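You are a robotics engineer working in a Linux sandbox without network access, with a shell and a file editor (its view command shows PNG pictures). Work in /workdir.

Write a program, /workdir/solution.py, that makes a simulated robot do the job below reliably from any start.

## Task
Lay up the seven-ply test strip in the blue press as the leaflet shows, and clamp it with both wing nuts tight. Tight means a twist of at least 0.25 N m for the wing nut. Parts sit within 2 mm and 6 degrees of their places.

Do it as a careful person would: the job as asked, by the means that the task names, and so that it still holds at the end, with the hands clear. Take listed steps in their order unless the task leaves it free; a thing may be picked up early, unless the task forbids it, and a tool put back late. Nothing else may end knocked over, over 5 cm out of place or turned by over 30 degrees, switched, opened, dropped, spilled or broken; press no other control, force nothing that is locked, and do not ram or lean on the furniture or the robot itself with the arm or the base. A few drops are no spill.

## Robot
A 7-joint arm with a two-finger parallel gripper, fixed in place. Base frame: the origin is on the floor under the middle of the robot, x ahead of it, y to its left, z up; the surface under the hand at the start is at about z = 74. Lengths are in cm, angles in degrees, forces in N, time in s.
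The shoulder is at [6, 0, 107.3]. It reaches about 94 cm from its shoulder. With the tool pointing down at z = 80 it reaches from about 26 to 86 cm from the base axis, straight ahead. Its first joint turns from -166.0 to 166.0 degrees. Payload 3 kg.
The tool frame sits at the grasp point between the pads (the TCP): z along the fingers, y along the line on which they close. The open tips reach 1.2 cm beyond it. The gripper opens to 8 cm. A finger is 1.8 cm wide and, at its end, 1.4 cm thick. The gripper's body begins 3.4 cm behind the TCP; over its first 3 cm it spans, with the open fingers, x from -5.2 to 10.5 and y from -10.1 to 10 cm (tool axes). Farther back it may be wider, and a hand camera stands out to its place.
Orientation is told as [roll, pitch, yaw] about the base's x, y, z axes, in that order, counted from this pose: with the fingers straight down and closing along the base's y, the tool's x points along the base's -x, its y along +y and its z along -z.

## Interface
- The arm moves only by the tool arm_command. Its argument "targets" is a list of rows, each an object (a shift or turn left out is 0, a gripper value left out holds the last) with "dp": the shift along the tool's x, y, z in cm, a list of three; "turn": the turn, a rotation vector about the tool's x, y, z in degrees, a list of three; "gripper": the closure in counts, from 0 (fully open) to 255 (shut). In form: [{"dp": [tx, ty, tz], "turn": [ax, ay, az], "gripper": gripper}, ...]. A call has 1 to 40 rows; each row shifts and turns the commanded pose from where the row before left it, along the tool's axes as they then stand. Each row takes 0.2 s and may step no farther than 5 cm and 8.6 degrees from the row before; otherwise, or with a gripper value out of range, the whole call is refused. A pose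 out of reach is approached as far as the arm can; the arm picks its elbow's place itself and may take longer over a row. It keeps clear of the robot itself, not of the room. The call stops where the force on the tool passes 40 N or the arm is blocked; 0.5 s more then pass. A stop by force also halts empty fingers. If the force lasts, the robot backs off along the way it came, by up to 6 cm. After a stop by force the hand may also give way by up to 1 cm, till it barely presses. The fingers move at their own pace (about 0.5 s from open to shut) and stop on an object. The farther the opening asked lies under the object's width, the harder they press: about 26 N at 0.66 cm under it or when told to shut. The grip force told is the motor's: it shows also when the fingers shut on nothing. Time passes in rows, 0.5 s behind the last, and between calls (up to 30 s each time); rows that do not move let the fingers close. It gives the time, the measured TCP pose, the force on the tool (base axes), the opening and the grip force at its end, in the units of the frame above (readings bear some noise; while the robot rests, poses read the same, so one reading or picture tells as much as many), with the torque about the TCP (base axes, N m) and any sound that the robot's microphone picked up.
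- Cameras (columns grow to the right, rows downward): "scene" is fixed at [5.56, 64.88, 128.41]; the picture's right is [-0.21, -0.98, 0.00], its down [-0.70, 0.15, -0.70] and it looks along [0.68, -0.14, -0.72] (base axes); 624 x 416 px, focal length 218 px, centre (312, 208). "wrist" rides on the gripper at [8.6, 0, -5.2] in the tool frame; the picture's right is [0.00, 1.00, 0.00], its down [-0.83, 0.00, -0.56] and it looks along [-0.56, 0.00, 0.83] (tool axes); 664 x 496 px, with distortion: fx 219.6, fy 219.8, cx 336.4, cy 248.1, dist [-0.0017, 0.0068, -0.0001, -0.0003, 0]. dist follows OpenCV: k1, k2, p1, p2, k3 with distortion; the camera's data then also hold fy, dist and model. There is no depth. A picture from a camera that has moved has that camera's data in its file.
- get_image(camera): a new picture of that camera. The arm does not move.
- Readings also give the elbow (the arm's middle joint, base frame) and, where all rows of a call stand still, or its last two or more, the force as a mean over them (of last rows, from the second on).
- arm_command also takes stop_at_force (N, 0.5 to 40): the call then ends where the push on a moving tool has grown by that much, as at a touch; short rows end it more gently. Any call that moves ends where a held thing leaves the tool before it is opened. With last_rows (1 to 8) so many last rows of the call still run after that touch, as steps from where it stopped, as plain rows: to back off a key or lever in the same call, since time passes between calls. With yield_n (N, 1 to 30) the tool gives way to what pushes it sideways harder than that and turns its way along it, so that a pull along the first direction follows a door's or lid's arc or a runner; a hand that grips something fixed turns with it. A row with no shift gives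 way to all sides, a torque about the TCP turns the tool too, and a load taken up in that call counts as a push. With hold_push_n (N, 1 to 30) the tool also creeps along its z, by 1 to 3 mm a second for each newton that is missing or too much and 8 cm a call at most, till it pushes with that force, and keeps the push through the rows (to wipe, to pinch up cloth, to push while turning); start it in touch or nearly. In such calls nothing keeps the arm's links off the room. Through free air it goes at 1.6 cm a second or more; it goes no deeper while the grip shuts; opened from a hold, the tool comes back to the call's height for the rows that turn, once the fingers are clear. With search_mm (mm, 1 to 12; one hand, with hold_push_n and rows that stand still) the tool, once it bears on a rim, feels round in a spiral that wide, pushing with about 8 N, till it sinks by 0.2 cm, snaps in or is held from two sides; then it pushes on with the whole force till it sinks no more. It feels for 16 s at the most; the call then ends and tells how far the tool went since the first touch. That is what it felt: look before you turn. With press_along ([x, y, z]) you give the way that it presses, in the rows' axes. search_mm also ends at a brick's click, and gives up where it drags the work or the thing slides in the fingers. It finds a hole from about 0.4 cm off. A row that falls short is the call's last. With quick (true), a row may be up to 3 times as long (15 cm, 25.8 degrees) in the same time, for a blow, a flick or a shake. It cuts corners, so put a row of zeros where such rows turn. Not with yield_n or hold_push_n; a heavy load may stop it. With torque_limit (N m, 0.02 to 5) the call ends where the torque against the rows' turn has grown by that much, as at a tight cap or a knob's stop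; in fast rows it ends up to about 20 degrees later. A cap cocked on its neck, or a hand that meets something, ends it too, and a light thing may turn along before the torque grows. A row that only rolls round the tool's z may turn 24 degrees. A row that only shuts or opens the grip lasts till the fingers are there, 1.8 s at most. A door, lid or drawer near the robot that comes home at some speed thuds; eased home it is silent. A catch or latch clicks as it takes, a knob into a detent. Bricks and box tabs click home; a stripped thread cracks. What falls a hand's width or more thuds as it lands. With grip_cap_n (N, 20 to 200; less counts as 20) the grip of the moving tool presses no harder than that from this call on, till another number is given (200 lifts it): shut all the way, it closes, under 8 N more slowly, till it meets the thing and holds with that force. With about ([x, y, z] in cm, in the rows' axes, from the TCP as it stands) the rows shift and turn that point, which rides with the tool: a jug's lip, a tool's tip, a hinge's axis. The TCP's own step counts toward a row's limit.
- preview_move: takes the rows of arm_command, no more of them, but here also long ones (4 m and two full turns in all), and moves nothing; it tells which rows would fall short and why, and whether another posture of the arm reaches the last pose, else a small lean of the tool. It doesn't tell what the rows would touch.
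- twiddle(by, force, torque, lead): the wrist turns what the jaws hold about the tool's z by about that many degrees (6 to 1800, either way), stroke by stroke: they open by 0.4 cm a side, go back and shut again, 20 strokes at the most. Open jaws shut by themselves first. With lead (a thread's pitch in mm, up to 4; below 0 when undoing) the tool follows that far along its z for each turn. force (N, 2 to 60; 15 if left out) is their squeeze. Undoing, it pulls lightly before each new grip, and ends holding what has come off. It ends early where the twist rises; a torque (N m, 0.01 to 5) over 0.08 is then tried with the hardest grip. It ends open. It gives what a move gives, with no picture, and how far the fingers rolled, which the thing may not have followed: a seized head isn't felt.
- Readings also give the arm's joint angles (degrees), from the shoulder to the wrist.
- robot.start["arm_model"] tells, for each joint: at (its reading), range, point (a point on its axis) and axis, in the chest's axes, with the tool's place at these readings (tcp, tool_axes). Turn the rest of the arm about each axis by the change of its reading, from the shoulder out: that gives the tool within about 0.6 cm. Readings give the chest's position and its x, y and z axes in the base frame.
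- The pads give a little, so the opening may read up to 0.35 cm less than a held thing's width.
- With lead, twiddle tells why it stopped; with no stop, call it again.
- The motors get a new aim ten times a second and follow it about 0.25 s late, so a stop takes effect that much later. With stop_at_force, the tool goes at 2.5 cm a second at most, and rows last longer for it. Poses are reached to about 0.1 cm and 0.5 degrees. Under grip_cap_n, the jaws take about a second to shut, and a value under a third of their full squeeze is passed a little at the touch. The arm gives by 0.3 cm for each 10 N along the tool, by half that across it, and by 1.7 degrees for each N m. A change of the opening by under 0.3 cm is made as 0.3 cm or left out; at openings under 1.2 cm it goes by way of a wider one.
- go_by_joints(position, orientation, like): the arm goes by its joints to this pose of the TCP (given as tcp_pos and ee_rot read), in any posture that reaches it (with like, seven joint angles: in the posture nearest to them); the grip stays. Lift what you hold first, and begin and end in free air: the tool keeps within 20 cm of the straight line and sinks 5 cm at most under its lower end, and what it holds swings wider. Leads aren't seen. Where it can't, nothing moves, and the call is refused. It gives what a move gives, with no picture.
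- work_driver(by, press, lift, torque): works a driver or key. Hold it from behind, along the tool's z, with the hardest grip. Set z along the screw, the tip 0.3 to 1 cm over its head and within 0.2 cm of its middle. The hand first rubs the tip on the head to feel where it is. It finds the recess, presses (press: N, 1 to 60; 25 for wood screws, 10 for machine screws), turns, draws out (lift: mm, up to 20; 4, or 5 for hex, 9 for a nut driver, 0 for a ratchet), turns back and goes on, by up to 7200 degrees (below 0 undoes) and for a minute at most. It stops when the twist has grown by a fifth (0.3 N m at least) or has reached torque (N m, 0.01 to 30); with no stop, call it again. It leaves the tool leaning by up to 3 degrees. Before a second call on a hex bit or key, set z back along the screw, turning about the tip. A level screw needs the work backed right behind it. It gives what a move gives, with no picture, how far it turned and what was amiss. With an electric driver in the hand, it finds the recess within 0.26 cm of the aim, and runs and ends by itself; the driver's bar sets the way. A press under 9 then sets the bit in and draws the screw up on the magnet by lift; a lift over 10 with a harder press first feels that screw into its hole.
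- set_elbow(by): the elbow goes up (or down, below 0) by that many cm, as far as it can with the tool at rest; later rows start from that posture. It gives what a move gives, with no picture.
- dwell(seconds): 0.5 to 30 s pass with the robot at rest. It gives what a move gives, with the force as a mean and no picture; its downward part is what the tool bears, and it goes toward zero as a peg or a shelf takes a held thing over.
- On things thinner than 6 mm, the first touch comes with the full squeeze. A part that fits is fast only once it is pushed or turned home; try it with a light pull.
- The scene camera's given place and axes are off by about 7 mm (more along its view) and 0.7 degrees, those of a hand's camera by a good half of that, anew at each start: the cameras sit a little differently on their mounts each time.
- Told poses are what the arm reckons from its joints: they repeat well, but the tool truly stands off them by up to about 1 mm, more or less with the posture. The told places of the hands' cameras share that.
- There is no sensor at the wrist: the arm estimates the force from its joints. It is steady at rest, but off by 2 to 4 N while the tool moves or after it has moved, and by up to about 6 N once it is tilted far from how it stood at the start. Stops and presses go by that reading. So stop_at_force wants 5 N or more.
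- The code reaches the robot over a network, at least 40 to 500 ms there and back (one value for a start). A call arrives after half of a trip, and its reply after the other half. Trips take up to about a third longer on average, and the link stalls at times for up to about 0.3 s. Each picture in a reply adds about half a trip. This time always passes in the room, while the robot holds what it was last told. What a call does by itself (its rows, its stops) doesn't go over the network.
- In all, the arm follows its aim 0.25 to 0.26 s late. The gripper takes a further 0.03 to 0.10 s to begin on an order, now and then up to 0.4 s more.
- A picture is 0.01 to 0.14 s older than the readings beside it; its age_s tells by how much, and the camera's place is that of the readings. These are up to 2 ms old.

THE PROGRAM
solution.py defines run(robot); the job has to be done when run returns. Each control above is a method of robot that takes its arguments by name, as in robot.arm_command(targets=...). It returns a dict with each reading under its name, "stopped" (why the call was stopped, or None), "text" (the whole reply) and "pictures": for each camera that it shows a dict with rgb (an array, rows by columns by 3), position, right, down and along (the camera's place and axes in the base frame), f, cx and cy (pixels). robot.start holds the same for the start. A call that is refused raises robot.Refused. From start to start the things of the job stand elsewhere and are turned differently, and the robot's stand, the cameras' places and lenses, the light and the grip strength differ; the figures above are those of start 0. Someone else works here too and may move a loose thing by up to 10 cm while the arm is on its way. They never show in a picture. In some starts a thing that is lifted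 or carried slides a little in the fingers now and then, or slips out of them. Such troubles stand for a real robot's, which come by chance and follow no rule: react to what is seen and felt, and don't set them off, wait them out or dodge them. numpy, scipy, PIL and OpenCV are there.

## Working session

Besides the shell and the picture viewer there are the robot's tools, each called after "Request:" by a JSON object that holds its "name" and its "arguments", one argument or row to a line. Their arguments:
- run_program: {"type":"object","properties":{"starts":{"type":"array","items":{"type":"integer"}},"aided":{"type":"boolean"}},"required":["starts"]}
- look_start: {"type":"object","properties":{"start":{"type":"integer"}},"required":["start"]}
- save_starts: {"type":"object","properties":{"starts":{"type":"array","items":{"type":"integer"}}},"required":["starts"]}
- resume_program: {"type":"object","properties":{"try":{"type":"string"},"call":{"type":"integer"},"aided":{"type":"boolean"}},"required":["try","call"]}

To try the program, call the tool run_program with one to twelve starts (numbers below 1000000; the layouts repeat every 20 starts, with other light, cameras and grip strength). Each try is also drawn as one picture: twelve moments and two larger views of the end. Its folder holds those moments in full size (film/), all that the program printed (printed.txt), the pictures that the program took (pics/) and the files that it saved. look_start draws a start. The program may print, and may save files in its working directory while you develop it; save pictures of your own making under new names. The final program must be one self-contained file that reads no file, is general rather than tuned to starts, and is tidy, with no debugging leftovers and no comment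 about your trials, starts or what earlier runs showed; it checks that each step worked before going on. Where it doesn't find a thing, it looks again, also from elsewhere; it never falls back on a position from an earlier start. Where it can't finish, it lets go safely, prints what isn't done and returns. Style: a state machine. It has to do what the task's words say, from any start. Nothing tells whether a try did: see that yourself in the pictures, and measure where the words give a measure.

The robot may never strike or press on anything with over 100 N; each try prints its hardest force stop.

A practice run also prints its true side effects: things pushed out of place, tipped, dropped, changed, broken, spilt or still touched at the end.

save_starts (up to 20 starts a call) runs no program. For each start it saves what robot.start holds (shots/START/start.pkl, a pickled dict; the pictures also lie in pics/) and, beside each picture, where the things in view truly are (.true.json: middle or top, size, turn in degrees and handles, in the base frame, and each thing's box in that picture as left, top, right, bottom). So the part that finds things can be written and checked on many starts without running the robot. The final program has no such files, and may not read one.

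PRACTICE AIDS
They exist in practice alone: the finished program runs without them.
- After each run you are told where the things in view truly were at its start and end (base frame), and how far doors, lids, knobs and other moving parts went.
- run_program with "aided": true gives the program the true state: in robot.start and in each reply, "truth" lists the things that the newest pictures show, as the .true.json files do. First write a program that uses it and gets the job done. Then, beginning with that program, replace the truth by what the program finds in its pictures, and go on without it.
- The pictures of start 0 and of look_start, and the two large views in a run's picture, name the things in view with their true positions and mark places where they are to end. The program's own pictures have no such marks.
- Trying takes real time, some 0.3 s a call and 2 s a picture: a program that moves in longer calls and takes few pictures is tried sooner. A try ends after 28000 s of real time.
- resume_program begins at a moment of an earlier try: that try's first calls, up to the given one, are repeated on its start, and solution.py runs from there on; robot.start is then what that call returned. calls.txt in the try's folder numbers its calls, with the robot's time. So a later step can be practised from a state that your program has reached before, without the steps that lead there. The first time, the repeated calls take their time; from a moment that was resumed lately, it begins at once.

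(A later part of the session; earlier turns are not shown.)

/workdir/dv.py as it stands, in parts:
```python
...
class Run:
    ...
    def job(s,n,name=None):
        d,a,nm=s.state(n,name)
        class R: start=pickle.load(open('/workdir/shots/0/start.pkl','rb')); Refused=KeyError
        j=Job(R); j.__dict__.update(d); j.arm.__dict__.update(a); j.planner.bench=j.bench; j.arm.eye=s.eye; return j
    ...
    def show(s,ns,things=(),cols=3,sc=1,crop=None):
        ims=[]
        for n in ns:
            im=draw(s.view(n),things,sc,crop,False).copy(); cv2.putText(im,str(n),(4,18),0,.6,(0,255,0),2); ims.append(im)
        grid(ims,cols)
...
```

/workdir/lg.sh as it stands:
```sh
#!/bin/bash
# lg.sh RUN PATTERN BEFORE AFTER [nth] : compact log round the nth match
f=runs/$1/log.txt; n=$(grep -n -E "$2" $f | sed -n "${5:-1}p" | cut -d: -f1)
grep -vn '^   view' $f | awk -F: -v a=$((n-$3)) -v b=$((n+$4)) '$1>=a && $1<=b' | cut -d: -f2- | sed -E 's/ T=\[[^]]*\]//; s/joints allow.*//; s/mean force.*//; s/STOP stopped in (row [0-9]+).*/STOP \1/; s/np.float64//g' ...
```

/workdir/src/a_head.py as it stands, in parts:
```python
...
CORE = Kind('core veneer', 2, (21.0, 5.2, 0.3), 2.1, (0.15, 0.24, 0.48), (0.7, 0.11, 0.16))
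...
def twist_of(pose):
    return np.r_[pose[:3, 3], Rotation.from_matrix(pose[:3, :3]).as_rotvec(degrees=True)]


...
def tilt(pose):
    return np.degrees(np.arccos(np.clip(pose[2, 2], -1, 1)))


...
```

Request:
{"name": "run_program", "arguments": {
  "starts": [124,136,102,107,108,110,111,112,113,115,117,118]
}}

```text
start 124: the program ran to its end; ended at 871 s after 387 calls; force stops 0; side effects: none; picture: runs/030_start124/film.png
truly, at the start (base frame, cm): face veneer middle [66.5, 7.9, 75.9], turned -62.0 degrees; crossband middle [11.0, 62.1, 76.0], turned -51.0 degrees; crossband middle [17.1, 55.2, 76.0], turned -49.0 degrees; crossband middle [23.2, 48.3, 76.0], turned -50.0 degrees; core veneer middle [73.6, 12.0, 75.9], turned -60.0 degrees; crossband middle [17.3, 67.6, 76.0], turned -46.0 degrees; crossband middle [23.3, 60.7, 76.0], turned -48.0 degrees; crossband middle [29.4, 53.7, 76.0], turned -49.0 degrees; core veneer middle [88.0, 20.0, 75.9], turned -61.0 degrees; crossband middle [23.5, 73.1, 76.0], turned -51.0 degrees; crossband middle [29.6, 66.1, 76.0], turned -50.0 degrees; crossband middle [35.6, 59.2, 76.0], turned -47.0 degrees; face veneer middle [80.7, 16.2, 75.9], turned -61.0 degrees; pressure plate middle [36.3, 33.4, 74.5], turned -41.0 degrees; clamp beam middle [49.0, 33.1, 75.5], turned -51.0 degrees; thick washer middle [29.9, 82.2, 75.8], turned -40.0 degrees
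truly, at the end (base frame, cm): face veneer middle [56.2, 40.7, 75.9], turned -45.0 degrees; crossband middle [51.2, 45.7, 76.9], turned -45.0 degrees; core veneer middle [56.2, 40.7, 76.6], turned -45.0 degrees; crossband middle [17.3, 67.6, 76.0], turned -46.0 degrees; crossband middle [56.1, 40.7, 76.9], turned -45.0 degrees; crossband middle [61.3, 35.7, 76.3], turned 135.0 degrees; core veneer middle [86.6, 29.7, 75.2], turned -58.0 degrees; crossband middle [23.5, 73.1, 76.0], turned -51.0 degrees; crossband middle [29.6, 66.1, 76.0], turned -50.0 degrees; crossband middle [61.3, 35.7, 76.9], turned 135.0 degrees; face veneer middle [80.7, 16.2, 75.9], turned -61.0 degrees; pressure plate middle [36.3, 33.4, 74.5], turned -41.0 degrees; clamp beam middle [49.0, 33.1, 75.5], turned -51.0 degrees; wing nut middle [57.9, 55.4, 75.0], turned -97.0 degrees; wing nut middle [70.2, 45.0, 75.0], turned 37.0 degrees; long stick board middle [77.2, 14.0, 74.9], turned -61.0 degrees
Not done: core veneer of ply 5, crossband 1 of ply 6, crossband 2 of ply 6, crossband 3 of ply 6, face veneer of ply 7, pressure plate, clamp beam, washer 1, washer 2, wing nut 1, wing nut 2, tightening the nuts.
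laid 8 t 870.7 ['the move was stopped: the held thing left the tool; the comm', 'the move was stopped: stopped in row 5: the held thing left ', 'no core veneer can be taken', 'no core veneer can be taken', 'no core veneer can be taken', 'no core veneer can be taken', 'no core veneer can be taken', 'no core veneer can be taken', 'no core veneer can be taken', 'no core veneer can be taken', 'no core veneer can be taken', 'no core veneer can be taken', 'no core veneer can be taken', 'no core veneer can be taken']

start 136: the program ran to its end; ended at 1713 s after 811 calls; force stops 0; side effects: none; picture: runs/030_start136/film.png
truly, at the start (base frame, cm): face veneer middle [53.4, -46.5, 75.9], turned -102.0 degrees; crossband middle [48.0, 31.0, 76.0], turned -90.0 degrees; crossband middle [48.4, 21.8, 76.0], turned -88.0 degrees; crossband middle [48.8, 12.6, 76.0], turned -89.0 degrees; core veneer middle [61.4, -47.9, 75.9], turned -100.0 degrees; crossband middle [56.3, 31.3, 76.0], turned -85.0 degrees; crossband middle [56.7, 22.1, 76.0], turned -87.0 degrees; crossband middle [57.1, 12.9, 76.0], turned -87.0 degrees; core veneer middle [77.5, -51.1, 75.9], turned -101.0 degrees; crossband middle [64.6, 31.7, 76.0], turned -90.0 degrees; crossband middle [65.0, 22.5, 76.0], turned -89.0 degrees; crossband middle [65.4, 13.3, 76.0], turned -86.0 degrees; face veneer middle [69.5, -49.3, 75.9], turned -101.0 degrees; pressure plate middle [49.2, -14.3, 74.5], turned -79.0 degrees; clamp beam middle [58.1, -10.7, 75.5], turned -89.0 degrees; thick washer middle [75.9, 27.4, 75.8], turned -94.0 degrees
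truly, at the end (base frame, cm): face veneer middle [68.6, -16.1, 75.9], turned -90.0 degrees; crossband middle [68.6, -23.1, 76.3], turned 90.0 degrees; crossband middle [68.5, -15.9, 76.3], turned -90.0 degrees; core veneer middle [68.6, -16.0, 76.6], turned -90.0 degrees; crossband middle [68.5, -23.1, 76.9], turned 90.0 degrees; core veneer middle [68.6, -16.0, 77.2], turned -90.0 degrees; crossband middle [68.6, -23.1, 77.6], turned 90.0 degrees; crossband middle [68.5, -15.9, 77.6], turned -90.0 degrees; face veneer middle [68.5, -16.0, 77.9], turned -90.0 degrees; pressure plate middle [68.5, -16.1, 78.5], turned -90.0 degrees; clamp beam middle [68.5, -16.1, 80.5], turned -90.0 degrees; thick washer middle [68.5, -29.8, 82.2], turned -153.0 degrees; thick washer middle [68.5, -2.3, 82.3], turned -119.0 degrees; wing nut middle [68.5, -29.8, 83.7], turned 83.0 degrees; wing nut middle [68.5, -2.2, 83.8], turned 24.0 degrees; long stick board middle [65.5, -48.7, 74.9], turned -101.0 degrees
laid 19 t 1713.0 ['the wing nut is not where it was']

start 102: the program ran to its end; ended at 1617 s after 742 calls; force stops 0; side effects: none; picture: runs/030_start102/film.png
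truly, at the start (base frame, cm): face veneer middle [66.1, 3.9, 75.9], turned -49.0 degrees; crossband middle [9.0, 53.5, 76.0], turned -48.0 degrees; crossband middle [15.4, 47.0, 76.0], turned -45.0 degrees; crossband middle [21.9, 40.4, 76.0], turned -46.0 degrees; core veneer middle [72.1, 9.5, 75.9], turned -47.0 degrees; crossband middle [14.8, 59.3, 76.0], turned -43.0 degrees; crossband middle [21.3, 52.8, 76.0], turned -45.0 degrees; crossband middle [27.8, 46.3, 76.0], turned -45.0 degrees; core veneer middle [84.3, 20.4, 75.9], turned -48.0 degrees; crossband middle [20.7, 65.2, 76.0], turned -48.0 degrees; crossband middle [27.2, 58.7, 76.0], turned -47.0 degrees; crossband middle [33.7, 52.1, 76.0], turned -44.0 degrees; face veneer middle [78.0, 15.1, 75.9], turned -48.0 degrees; pressure plate middle [37.8, 25.7, 74.5], turned -48.0 degrees; clamp beam middle [47.1, 28.0, 75.5], turned -39.0 degrees; wing nut middle [38.1, 65.4, 75.0], turned 36.0 degrees
truly, at the end (base frame, cm): crossband middle [47.7, 42.1, 76.9], turned -45.0 degrees; crossband middle [52.6, 37.2, 76.3], turned -45.0 degrees; crossband middle [47.7, 42.1, 76.3], turned -45.0 degrees; core veneer middle [52.7, 37.2, 76.6], turned -45.0 degrees; crossband middle [52.6, 37.2, 76.9], turned -45.0 degrees; core veneer middle [52.7, 37.2, 77.2], turned -45.0 degrees; crossband middle [52.6, 37.2, 77.6], turned -45.0 degrees; crossband middle [47.7, 42.2, 77.6], turned 135.0 degrees; face veneer middle [52.7, 37.2, 77.9], turned -45.0 degrees; pressure plate middle [52.7, 37.2, 78.5], turned -45.0 degrees; clamp beam middle [52.7, 37.1, 80.5], turned -45.0 degrees; thick washer middle [42.9, 46.9, 82.2], turned -62.0 degrees; wing nut middle [62.4, 27.4, 83.7], turned 119.0 degrees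; wing nut middle [42.9, 46.9, 83.7], turned -47.0 degrees; wide stick board middle [21.3, 52.8, 74.9], turned -45.0 degrees; nut board middle [29.3, 68.7, 74.8], turned -47.0 degrees
laid 19 t 1617.0 []

start 107: the program ran to its end; ended at 1351 s after 719 calls; force stops 0; side effects: none; picture: runs/030_start107/film.png
truly, at the start (base frame, cm): face veneer middle [66.7, 2.0, 75.9], turned -38.0 degrees; crossband middle [2.1, 56.8, 76.0], turned -52.0 degrees; crossband middle [8.0, 49.7, 76.0], turned -50.0 degrees; crossband middle [14.0, 42.7, 76.0], turned -51.0 degrees; core veneer middle [71.6, 8.6, 75.9], turned -37.0 degrees; crossband middle [8.4, 62.1, 76.0], turned -47.0 degrees; crossband middle [14.4, 55.1, 76.0], turned -49.0 degrees; crossband middle [20.3, 48.1, 76.0], turned -50.0 degrees; core veneer middle [81.6, 21.6, 75.9], turned -38.0 degrees; crossband middle [14.7, 67.5, 76.0], turned -52.0 degrees; crossband middle [20.7, 60.5, 76.0], turned -51.0 degrees; crossband middle [26.6, 53.5, 76.0], turned -48.0 degrees; face veneer middle [76.4, 15.2, 75.9], turned -38.0 degrees; pressure plate middle [36.4, 18.2, 74.5], turned -42.0 degrees; clamp beam middle [35.8, 31.7, 75.5], turned -46.0 degrees; thick washer middle [19.1, 80.3, 75.8], turned -52.0 degrees
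truly, at the end (base frame, cm): face veneer middle [45.7, 37.1, 75.9], turned -45.0 degrees; crossband middle [40.6, 42.2, 76.9], turned -45.0 degrees; crossband middle [45.6, 37.2, 76.3], turned -45.0 degrees; crossband middle [40.6, 42.2, 76.3], turned -45.0 degrees; core veneer middle [45.7, 37.1, 76.6], turned -45.0 degrees; crossband middle [40.6, 42.2, 77.6], turned -45.0 degrees; crossband middle [45.6, 37.2, 76.9], turned -45.0 degrees; crossband middle [50.6, 32.1, 76.3], turned 135.0 degrees; core veneer middle [45.7, 37.2, 77.2], turned -45.0 degrees; crossband middle [50.6, 32.1, 77.5], turned 135.0 degrees; crossband middle [45.6, 37.2, 77.6], turned -45.0 degrees; crossband middle [50.7, 32.1, 76.9], turned -45.0 degrees; face veneer middle [45.6, 37.1, 77.9], turned -45.0 degrees; pressure plate middle [45.7, 37.1, 78.5], turned -45.0 degrees; clamp beam middle [45.7, 37.1, 80.5], turned -45.0 degrees; thick washer middle [35.9, 46.9, 82.3], turned -64.0 degrees
laid 19 t 1351.1 []

start 108: the program ran to its end; ended at 1482 s after 743 calls; force stops 0; side effects: none; picture: runs/030_start108/film.png
truly, at the start (base frame, cm): face veneer middle [48.3, 11.8, 75.9], turned -57.0 degrees; crossband middle [-4.2, 60.2, 76.0], turned -45.0 degrees; crossband middle [2.6, 54.0, 76.0], turned -43.0 degrees; crossband middle [9.4, 47.7, 76.0], turned -44.0 degrees; core veneer middle [55.0, 16.5, 75.9], turned -55.0 degrees; crossband middle [1.4, 66.3, 76.0], turned -40.0 degrees; crossband middle [8.2, 60.1, 76.0], turned -42.0 degrees; crossband middle [15.0, 53.9, 76.0], turned -42.0 degrees; core veneer middle [68.7, 25.5, 75.9], turned -56.0 degrees; crossband middle [7.0, 72.4, 76.0], turned -45.0 degrees; crossband middle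 [13.8, 66.2, 76.0], turned -44.0 degrees; crossband middle [20.6, 60.0, 76.0], turned -41.0 degrees; face veneer middle [61.7, 21.2, 75.9], turned -56.0 degrees; pressure plate middle [25.4, 31.2, 74.5], turned 139.0 degrees; clamp beam middle [30.1, 36.4, 75.5], turned -44.0 degrees; thick washer middle [13.6, 79.5, 75.8], turned -46.0 degrees
truly, at the end (base frame, cm): face veneer middle [38.6, 44.2, 75.9], turned -45.0 degrees; crossband middle [38.5, 44.3, 76.3], turned -45.0 degrees; core veneer middle [38.6, 44.2, 76.6], turned -45.0 degrees; crossband middle [33.6, 49.3, 77.6], turned -45.0 degrees; crossband middle [38.5, 44.3, 76.9], turned -45.0 degrees; core veneer middle [38.5, 44.2, 77.2], turned -45.0 degrees; crossband middle [38.5, 44.3, 77.5], turned -45.0 degrees; face veneer middle [38.5, 44.3, 77.9], turned -45.0 degrees; pressure plate middle [38.6, 44.2, 78.5], turned 135.0 degrees; clamp beam middle [38.6, 44.2, 80.5], turned -45.0 degrees; thick washer middle [28.7, 53.9, 82.2], turned -64.0 degrees; wing nut middle [28.8, 54.0, 83.7], turned -142.0 degrees; nut board middle [20.5, 72.3, 74.8], turned -46.0 degrees; wide stick board middle [8.2, 60.1, 74.9], turned -42.0 degrees; leaflet middle [63.8, 59.7, 87.3], turned -50.0 degrees
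laid 19 t 1482.2 []

start 110: the program ran to its end; ended at 1882 s after 777 calls; force stops 0; side effects: none; picture: runs/030_start110/film.png
truly, at the start (base frame, cm): face veneer middle [54.7, 11.0, 75.9], turned -57.0 degrees; crossband middle [-1.5, 64.4, 76.0], turned -41.0 degrees; crossband middle [5.7, 58.6, 76.0], turned -39.0 degrees; crossband middle [12.8, 52.8, 76.0], turned -40.0 degrees; core veneer middle [61.5, 15.6, 75.9], turned -56.0 degrees; crossband middle [3.7, 70.8, 76.0], turned -36.0 degrees; crossband middle [10.9, 65.1, 76.0], turned -38.0 degrees; crossband middle [18.0, 59.3, 76.0], turned -39.0 degrees; core veneer middle [75.3, 24.6, 75.9], turned -57.0 degrees; crossband middle [8.9, 77.3, 76.0], turned -41.0 degrees; crossband middle [16.1, 71.5, 76.0], turned -40.0 degrees; crossband middle [23.2, 65.8, 76.0], turned -37.0 degrees; face veneer middle [68.3, 20.3, 75.9], turned -57.0 degrees; pressure plate middle [30.5, 34.6, 74.5], turned -51.0 degrees; clamp beam middle [38.0, 37.8, 75.5], turned -45.0 degrees; thick washer middle [17.9, 83.1, 75.8], turned -47.0 degrees
truly, at the end (base frame, cm): face veneer middle [45.7, 44.2, 75.9], turned -45.0 degrees; crossband middle [40.6, 49.2, 76.9], turned -45.0 degrees; crossband middle [45.6, 44.3, 76.3], turned -45.0 degrees; crossband middle [40.6, 49.2, 76.3], turned -45.0 degrees; core veneer middle [45.6, 44.2, 76.6], turned -45.0 degrees; crossband middle [40.6, 49.2, 77.6], turned -45.0 degrees; crossband middle [45.6, 44.3, 76.9], turned -45.0 degrees; core veneer middle [45.7, 44.2, 77.2], turned -45.0 degrees; crossband middle [45.6, 44.3, 77.6], turned -45.0 degrees; face veneer middle [45.7, 44.2, 77.9], turned -45.0 degrees; pressure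 plate middle [45.6, 44.2, 78.5], turned -45.0 degrees; clamp beam middle [45.7, 44.2, 80.5], turned -45.0 degrees; thick washer middle [35.9, 54.0, 82.2], turned -63.0 degrees; wing nut middle [55.4, 34.4, 83.7], turned 64.0 degrees; wing nut middle [35.9, 54.0, 83.7], turned 43.0 degrees; nut board middle [24.7, 75.8, 74.8], turned -47.0 degrees
laid 19 t 1881.3 ['the washer 1 does not go over the stud', 'something is in the way of the fingers']

start 111: the program ran to its end; ended at 1676 s after 748 calls; force stops 0; side effects: none; picture: runs/030_start111/film.png
truly, at the start (base frame, cm): face veneer middle [58.5, -1.0, 75.9], turned -46.0 degrees; crossband middle [1.8, 54.3, 76.0], turned -49.0 degrees; crossband middle [8.1, 47.6, 76.0], turned -47.0 degrees; crossband middle [14.4, 40.9, 76.0], turned -48.0 degrees; core veneer middle [64.2, 4.9, 75.9], turned -44.0 degrees; crossband middle [7.9, 60.0, 76.0], turned -45.0 degrees; crossband middle [14.2, 53.3, 76.0], turned -46.0 degrees; crossband middle [20.4, 46.5, 76.0], turned -47.0 degrees; core veneer middle [75.9, 16.4, 75.9], turned -45.0 degrees; crossband middle [14.0, 65.7, 76.0], turned -49.0 degrees; crossband middle [20.2, 58.9, 76.0], turned -49.0 degrees; crossband middle [26.5, 52.2, 76.0], turned -45.0 degrees; face veneer middle [69.9, 10.8, 75.9], turned -45.0 degrees; pressure plate middle [40.2, 16.2, 74.5], turned -52.0 degrees; clamp beam middle [38.2, 29.2, 75.5], turned -46.0 degrees; thick washer middle [15.2, 77.3, 75.8], turned -37.0 degrees
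truly, at the end (base frame, cm): pressure plate middle [45.7, 37.1, 78.5], turned -45.0 degrees; clamp beam middle [45.7, 37.1, 80.5], turned -45.0 degrees; thick washer middle [55.4, 27.4, 82.2], turned -83.0 degrees; thick washer middle [35.9, 46.9, 82.2], turned -53.0 degrees; wing nut middle [55.4, 27.4, 83.7], turned 10.0 degrees; wing nut middle [35.9, 46.9, 83.7], turned 13.0 degrees; leaflet middle [73.2, 49.3, 87.3], turned -26.0 degrees; long stick board middle [67.2, 7.7, 74.9], turned -45.0 degrees
laid 19 t 1676.0 ['the move was stopped: stopped in row 6: the held thing left ']

start 112: the program ran to its end; ended at 1446 s after 708 calls; force stops 0; side effects: none; picture: runs/030_start112/film.png
truly, at the start (base frame, cm): face veneer middle [53.5, 7.7, 75.9], turned -49.0 degrees; crossband middle [3.2, 62.7, 76.0], turned -49.0 degrees; crossband middle [9.5, 56.0, 76.0], turned -47.0 degrees; crossband middle [15.8, 49.3, 76.0], turned -48.0 degrees; core veneer middle [59.5, 13.2, 75.9], turned -47.0 degrees; crossband middle [9.3, 68.4, 76.0], turned -44.0 degrees; crossband middle [15.5, 61.7, 76.0], turned -46.0 degrees; crossband middle [21.8, 54.9, 76.0], turned -47.0 degrees; core veneer middle [71.8, 24.1, 75.9], turned -48.0 degrees; crossband middle [15.3, 74.0, 76.0], turned -49.0 degrees; crossband middle [21.6, 67.3, 76.0], turned -48.0 degrees; crossband middle [27.9, 60.6, 76.0], turned -45.0 degrees; face veneer middle [65.5, 18.8, 75.9], turned -48.0 degrees; pressure plate middle [36.2, 26.3, 74.5], turned -49.0 degrees; clamp beam middle [38.5, 36.2, 75.5], turned -44.0 degrees; thick washer middle [25.9, 82.7, 75.8], turned -24.0 degrees
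truly, at the end (base frame, cm): face veneer middle [45.6, 44.3, 75.9], turned -45.0 degrees; crossband middle [45.5, 44.3, 76.3], turned -45.0 degrees; crossband middle [40.6, 49.2, 77.6], turned -45.0 degrees; core veneer middle [45.6, 44.2, 77.2], turned -45.0 degrees; crossband middle [45.5, 44.3, 77.5], turned -45.0 degrees; pressure plate middle [45.6, 44.2, 78.5], turned -45.0 degrees; clamp beam middle [45.6, 44.2, 80.5], turned -45.0 degrees; thick washer middle [35.9, 54.0, 82.2], turned -42.0 degrees; wing nut middle [35.9, 54.0, 83.7], turned 30.0 degrees; wing nut middle [55.4, 34.4, 83.7], turned 76.0 degrees; wide stick board middle [15.5, 61.7, 74.9], turned -47.0 degrees; leaflet middle [65.9, 56.9, 87.3], turned -37.0 degrees; nut board middle [35.1, 78.7, 74.8], turned -24.0 degrees
laid 19 t 1446.3 []

start 113: the program ran to its end; ended at 1868 s after 842 calls; force stops 0; side effects: none; picture: runs/030_start113/film.png
truly, at the start (base frame, cm): face veneer middle [61.8, -1.8, 75.9], turned -64.0 degrees; crossband middle [3.1, 54.0, 76.0], turned -51.0 degrees; crossband middle [9.2, 47.1, 76.0], turned -49.0 degrees; crossband middle [15.3, 40.2, 76.0], turned -50.0 degrees; core veneer middle [69.1, 1.9, 75.9], turned -63.0 degrees; crossband middle [9.4, 59.5, 76.0], turned -46.0 degrees; crossband middle [15.4, 52.6, 76.0], turned -48.0 degrees; crossband middle [21.5, 45.7, 76.0], turned -49.0 degrees; core veneer middle [83.8, 9.2, 75.9], turned -64.0 degrees; crossband middle [15.6, 65.0, 76.0], turned -51.0 degrees; crossband middle [21.7, 58.1, 76.0], turned -50.0 degrees; crossband middle [27.7, 51.2, 76.0], turned -47.0 degrees; face veneer middle [76.3, 5.8, 75.9], turned -64.0 degrees; pressure plate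 middle [41.3, 13.8, 74.5], turned -39.0 degrees; clamp beam middle [40.0, 28.1, 75.5], turned -42.0 degrees; thick washer middle [20.3, 74.0, 75.8], turned -32.0 degrees
truly, at the end (base frame, cm): face veneer middle [49.2, 33.6, 75.9], turned -45.0 degrees; crossband middle [44.1, 38.6, 76.9], turned -45.0 degrees; crossband middle [49.1, 33.7, 76.3], turned -45.0 degrees; core veneer middle [49.1, 33.6, 76.6], turned -45.0 degrees; crossband middle [44.1, 38.6, 77.6], turned -45.0 degrees; crossband middle [49.1, 33.7, 76.9], turned -45.0 degrees; crossband middle [54.2, 28.6, 76.3], turned 135.0 degrees; core veneer middle [49.1, 33.7, 77.2], turned -45.0 degrees; crossband middle [54.2, 28.6, 77.5], turned 135.0 degrees; crossband middle [49.1, 33.7, 77.6], turned -45.0 degrees; crossband middle [54.2, 28.6, 76.9], turned 135.0 degrees; face veneer middle [49.2, 33.7, 77.9], turned -45.0 degrees; pressure plate middle [49.1, 33.6, 78.5], turned -45.0 degrees; clamp beam middle [49.2, 33.5, 80.5], turned -45.0 degrees; thick washer middle [39.4, 43.3, 82.3], turned -47.0 degrees; wing nut middle [39.4, 43.3, 83.7], turned -60.0 degrees
laid 19 t 1867.5 ['the wing nut is not where it was', 'the move was stopped: stopped in row 6: the held thing left ', 'the move was stopped: stopped in row 6: the held thing left ', 'the move was stopped: the held thing left the tool; the comm', 'the move was stopped: stopped in row 5: the held thing left ', 'the wing nut is not where it was']

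start 115: the program ran to its end; ended at 1499 s after 733 calls; force stops 0; side effects: none; picture: runs/030_start115/film.png
truly, at the start (base frame, cm): face veneer middle [61.2, 8.3, 75.9], turned -55.0 degrees; crossband middle [-0.2, 60.2, 76.0], turned -47.0 degrees; crossband middle [6.4, 53.8, 76.0], turned -44.0 degrees; crossband middle [13.0, 47.4, 76.0], turned -45.0 degrees; core veneer middle [67.8, 13.1, 75.9], turned -54.0 degrees; crossband middle [5.5, 66.2, 76.0], turned -42.0 degrees; crossband middle [12.1, 59.7, 76.0], turned -44.0 degrees; crossband middle [18.7, 53.3, 76.0], turned -44.0 degrees; core veneer middle [81.2, 22.6, 75.9], turned -55.0 degrees; crossband middle [11.3, 72.1, 76.0], turned -47.0 degrees; crossband middle [17.9, 65.7, 76.0], turned -46.0 degrees; crossband middle [24.5, 59.3, 76.0], turned -43.0 degrees; face veneer middle [74.4, 18.1, 75.9], turned -55.0 degrees; pressure plate middle [26.9, 30.1, 74.5], turned 136.0 degrees; clamp beam middle [33.7, 37.6, 75.5], turned -46.0 degrees; thick washer middle [15.9, 78.1, 75.8], turned -45.0 degrees
truly, at the end (base frame, cm): face veneer middle [42.1, 40.7, 75.9], turned -45.0 degrees; crossband middle [37.1, 45.7, 76.9], turned -45.0 degrees; crossband middle [42.0, 40.8, 76.3], turned -45.0 degrees; crossband middle [37.1, 45.7, 76.3], turned -45.0 degrees; core veneer middle [42.0, 40.7, 76.6], turned -45.0 degrees; crossband middle [37.1, 45.7, 77.6], turned -45.0 degrees; crossband middle [42.0, 40.8, 76.9], turned -45.0 degrees; crossband middle [47.1, 35.7, 76.3], turned 135.0 degrees; core veneer middle [42.1, 40.7, 77.2], turned -45.0 degrees; crossband middle [47.1, 35.6, 77.5], turned 135.0 degrees; crossband middle [42.0, 40.7, 77.6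], turned -45.0 degrees; crossband middle [47.1, 35.7, 76.9], turned -45.0 degrees; face veneer middle [42.0, 40.7, 77.9], turned -45.0 degrees; pressure plate middle [42.1, 40.7, 78.5], turned 135.0 degrees; clamp beam middle [42.1, 40.7, 80.5], turned -45.0 degrees; thick washer middle [32.3, 50.4, 82.3], turned -60.0 degrees
laid 19 t 1498.6 ['the wing nut is not where it was']

start 117: the program ran to its end; ended at 1572 s after 673 calls; force stops 0; side effects: none; picture: runs/030_start117/film.png
truly, at the start (base frame, cm): face veneer middle [29.1, -38.3, 75.9], turned -92.0 degrees; crossband middle [28.3, 36.4, 76.0], turned -85.0 degrees; crossband middle [29.5, 27.3, 76.0], turned -83.0 degrees; crossband middle [30.7, 18.2, 76.0], turned -84.0 degrees; core veneer middle [37.3, -38.3, 75.9], turned -90.0 degrees; crossband middle [36.6, 37.5, 76.0], turned -80.0 degrees; crossband middle [37.8, 28.4, 76.0], turned -82.0 degrees; crossband middle [38.9, 19.2, 76.0], turned -82.0 degrees; core veneer middle [53.7, -38.7, 75.9], turned -91.0 degrees; crossband middle [44.8, 38.6, 76.0], turned -85.0 degrees; crossband middle [46.0, 29.4, 76.0], turned -84.0 degrees; crossband middle [47.2, 20.3, 76.0], turned -81.0 degrees; face veneer middle [45.5, -38.3, 75.9], turned -91.0 degrees; pressure plate middle [29.6, -0.4, 74.5], turned 78.0 degrees; clamp beam middle [38.4, -6.6, 75.5], turned -89.0 degrees; thick washer middle [65.6, 39.3, 75.8], turned -94.0 degrees
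truly, at the end (base frame, cm): crossband middle [48.6, 1.1, 76.9], turned -90.0 degrees; core veneer middle [48.6, -6.0, 76.6], turned -90.0 degrees; pressure plate middle [48.5, -6.1, 78.5], turned 90.0 degrees; clamp beam middle [48.6, -6.1, 80.5], turned -90.0 degrees; thick washer middle [48.5, 7.8, 82.2], turned -124.0 degrees; wing nut middle [48.5, 7.8, 83.7], turned -22.0 degrees; wide stick board middle [37.8, 28.4, 74.9], turned -83.0 degrees; nut board middle [64.9, 29.4, 74.8], turned -94.0 degrees; leaflet middle [74.1, -14.3, 87.3], turned -84.0 degrees
laid 19 t 1572.1 []

start 118: the program ran to its end; ended at 1536 s after 750 calls; force stops 0; side effects: none; picture: runs/030_start118/film.png
truly, at the start (base frame, cm): face veneer middle [46.4, -26.8, 75.9], turned -95.0 degrees; crossband middle [35.4, 53.5, 76.0], turned -91.0 degrees; crossband middle [35.6, 44.3, 76.0], turned -88.0 degrees; crossband middle [35.9, 35.1, 76.0], turned -90.0 degrees; core veneer middle [54.6, -27.3, 75.9], turned -93.0 degrees; crossband middle [43.7, 53.7, 76.0], turned -86.0 degrees; crossband middle [43.9, 44.5, 76.0], turned -88.0 degrees; crossband middle [44.2, 35.3, 76.0], turned -88.0 degrees; core veneer middle [70.9, -28.6, 75.9], turned -94.0 degrees; crossband middle [52.0, 53.9, 76.0], turned -91.0 degrees; crossband middle [52.2, 44.7, 76.0], turned -90.0 degrees; crossband middle [52.5, 35.5, 76.0], turned -87.0 degrees; face veneer middle [62.8, -27.7, 75.9], turned -94.0 degrees; pressure plate middle [33.5, 6.8, 74.5], turned -87.0 degrees; clamp beam middle [42.6, 5.1, 75.5], turned -88.0 degrees; thick washer middle [60.0, 58.4, 75.8], turned -88.0 degrees
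truly, at the end (base frame, cm): pressure plate middle [53.5, 9.0, 78.5], turned -90.0 degrees; clamp beam middle [53.5, 9.0, 80.5], turned -90.0 degrees; thick washer middle [53.5, 22.8, 82.2], turned -119.0 degrees; wing nut middle [53.5, 22.8, 83.7], turned 135.0 degrees; wing nut middle [53.5, -4.8, 83.7], turned -77.0 degrees; wide stick board middle [43.9, 44.5, 74.9], turned -88.0 degrees; leaflet middle [82.5, 12.3, 87.3], turned -91.0 degrees; nut board middle [60.2, 48.4, 74.8], turned -88.0 degrees
laid 19 t 1535.8 ['something is in the way of the fingers']
```

```bash
cd /workdir; W=170 ./lg.sh 030_start124 '== drag' 1 75 | grep -v "view\|pic\|inf None" | head -70; python - <<'E'
from dv import *
r=Run('030_start124')
n=[s[0] for s in r.S if s[1]=='search'][3]
j=r.job(n+8,'choose'); P=[t for t in j.bench.waiting if t.kind is CORE]
print([twist_of(t.pose) for t in P], [tilt(t.pose) for t in P])
r.show([k for k in r.meta if n<k<n+12][:3],P,cols=3,sc=0.8)
E
```

```text
  grip core veneer 6.15 None
== drag [8 laid] after call 250 t=451 cpu=182
   #251 go_ t=484 p=[88.9, 18.99, 87.54] r=[-7.8, -17.9, 30.0] F=[-0.8, -0.1, 0.3] w=0.00 g=22  
   #252 arm t=485 p=[88.89, 19.02, 87.55] r=[-7.8, -17.9, 30.0] F=[-0.6, 0.2, 0.4] w=7.99 g=0  
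  locate [ 87.99  19.85  76.09  -0.06  -0.05 118.94] 1.0 [(15, 1.0), (0, 0), (15, 1.0), (40, 1.0), (0, 0)]
   #254 arm t=486 p=[88.9, 18.98, 87.59] r=[-7.8, -17.9, 30.0] F=[-0.5, -0.4, -0.2] w=0.00 g=21  
   #255 arm t=488 p=[88.9, 18.97, 78.68] r=[-7.8, -17.9, 30.0] F=[1.7, 0.1, -1.7] w=0.00 g=21  
   #256 arm t=492 p=[88.99, 18.99, 77.66] r=[-7.8, -17.9, 30.0] F=[0.3, 0.2, 1.6] w=0.00 g=21 STOP row 16
   #257 arm t=498 p=[84.98, 26.26, 77.57] r=[-7.9, -18.1, 29.9] F=[0.5, -3.6, 7.0] w=0.00 g=21  
   #258 arm t=500 p=[84.78, 26.45, 87.1] r=[-7.9, -18.1, 29.9] F=[-0.1, -0.3, -0.1] w=0.00 g=21  
== search [8 laid] after call 258 t=500 cpu=185
   #259 arm t=501 p=[84.79, 26.47, 87.05] r=[-7.9, -18.1, 29.9] F=[-0.5, -0.8, -0.7] w=7.99 g=0  
   #260 go_ t=503 p=[80.05, 25.97, 91.98] r=[7.8, -6.5, -31.2] F=[0.8, -0.4, -1.0] w=7.99 g=0  
   #262 go_ t=506 p=[80.13, 25.98, 92.06] r=[-5.1, -8.5, 49.8] F=[0.4, -0.3, -0.8] w=7.99 g=0  
   #264 go_ t=509 p=[80.13, 25.97, 92.03] r=[-9.2, 3.3, 129.0] F=[-0.1, -0.8, -0.9] w=7.99 g=0  
  spot core veneer 0.99 1.00 [ 84.6   26.57  76.05   0.06  -0.16 118.7 ]
  spot core veneer 0.81 1.00 [ 84.6   26.57  76.05   0.06  -0.17 118.7 ]
  spot core veneer 0.54 1.00 [ 84.6   26.57  76.05   0.06  -0.17 118.7 ]
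  spot core veneer 0.51 1.00 [ 84.6   26.57  76.05   0.05  -0.18 118.7 ]
  spot core veneer 0.47 1.00 [ 84.6   26.57  76.04   0.06  -0.15 118.69]
  spot core veneer 0.44 1.00 [ 84.6   26.57  76.04   0.06  -0.15 118.69]
  spot core veneer 0.43 0.20 [ 83.72  25.93  78.81   4.9   30.33 104.51]
  spot core veneer 0.36 0.56 [ 86.81  25.16  76.96  37.29  48.2  114.91]
== choose [8 laid] after call 265 t=509 cpu=194
  grip core veneer 27.78 (array([ 81.91,  31.48,  76.29, -15.58,  -7.69, 118.78]), 6.6)
  grip core veneer 27.06 (array([ 81.33,  32.53,  76.18,  -7.3 , -12.58, 118.17]), 6.6)
  grip core veneer 4.86 (array([ 80.86,  30.91,  76.12,  -3.62,  -6.37, 118.56]), 6.6)
  grip core veneer 27.06 None
  grip core veneer 27.06 None
  grip core veneer 26.41 None
  grip core veneer 26.41 None
  grip core veneer 25.41 None
  grip core veneer 25.41 None
  grip core veneer 24.41 None
  grip core veneer 24.41 None
  grip core veneer 23.41 None
  grip core veneer 23.41 None
== drag [8 laid] after call 265 t=509 cpu=347
   #266 go_ t=541 p=[85.87, 26.32, 87.64] r=[-7.8, -18.2, 59.8] F=[-0.3, -0.6, 0.2] w=7.99 g=0  
   #267 arm t=542 p=[85.87, 26.32, 87.66] r=[-7.9, -18.2, 60.0] F=[-0.2, -0.7, 0.3] w=7.99 g=0  
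  locate [ 84.62  26.56  76.06   0.07  -0.16 118.86] 1.0 [(15, 1.0), (0, 0), (15, 1.0), (40, 1.0), (0, 0)]
   #269 arm t=544 p=[85.85, 26.3, 87.58] r=[-7.9, -18.2, 60.0] F=[0.3, -1.1, 0.0] w=0.00 g=22  
   #270 arm t=545 p=[85.83, 26.33, 78.65] r=[-7.9, -18.2, 60.0] F=[1.1, -0.7, -0.3] w=0.00 g=22  
   #271 arm t=549 p=[85.92, 26.33, 77.57] r=[-7.8, -18.2, 60.0] F=[-0.8, -1.2, 5.7] w=0.00 g=22  
   #272 arm t=550 p=[85.46, 27.16, 77.58] r=[-8.1, -18.3, 59.9] F=[3.3, -3.7, 7.7] w=0.00 g=22  
   #273 arm t=552 p=[85.27, 27.39, 87.0] r=[-8.1, -18.3, 59.9] F=[0.9, -0.4, -1.6] w=0.00 g=22  
== search [8 laid] after call 273 t=552 cpu=350
   #274 arm t=553 p=[85.32, 27.41, 87.08] r=[-8.2, -17.8, 59.9] F=[-0.3, -1.3, -0.4] w=7.99 g=0  
   #275 go_ t=554 p=[80.27, 26.28, 92.02] r=[-7.9, -6.4, 69.7] F=[0.3, -0.4, -1.4] w=7.99 g=0  
   #277 go_ t=557 p=[80.3, 26.2, 91.93] r=[5.1, -8.7, -11.1] F=[-0.3, -0.7, -0.4] w=7.99 g=0  
   #279 go_ t=560 p=[80.31, 26.28, 91.94] r=[9.3, 3.5, -90.2] F=[0.9, 0.5, -1.5] w=7.99 g=0  
  spot core veneer 0.98 1.00 [ 84.14  27.43  76.1    0.04   0.3  118.76]
  spot core veneer 0.85 1.00 [ 84.14  27.43  76.1    0.05   0.3  118.76]
  spot core veneer 0.49 1.00 [ 84.14  27.43  76.1    0.06   0.31 118.76]
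  spot core veneer 0.49 0.51 [ 84.58  27.52  77.37  20.09  32.45 115.57]
  spot core veneer 0.46 1.00 [ 84.14  27.43  76.1    0.05   0.28 118.76]
  spot core veneer 0.45 1.00 [ 84.14  27.43  76.1    0.06   0.32 118.76]
  spot core veneer 0.41 0.23 [ 81.42  24.54  81.94   7.43   7.13 120.27]
  spot core veneer 0.40 1.00 [ 84.14  27.43  76.1    0.06   0.29 118.76]
== choose [8 laid] after call 280 t=560 cpu=360
  grip core veneer 26.88 (array([ 81.45,  32.34,  76.21,  -7.31, -12.13, 118.28]), 6.6)
[array([ 86.72,  29.64,  75.32,  14.79,  26.43, 119.73])] [np.float64(24.955969753762655)]
```

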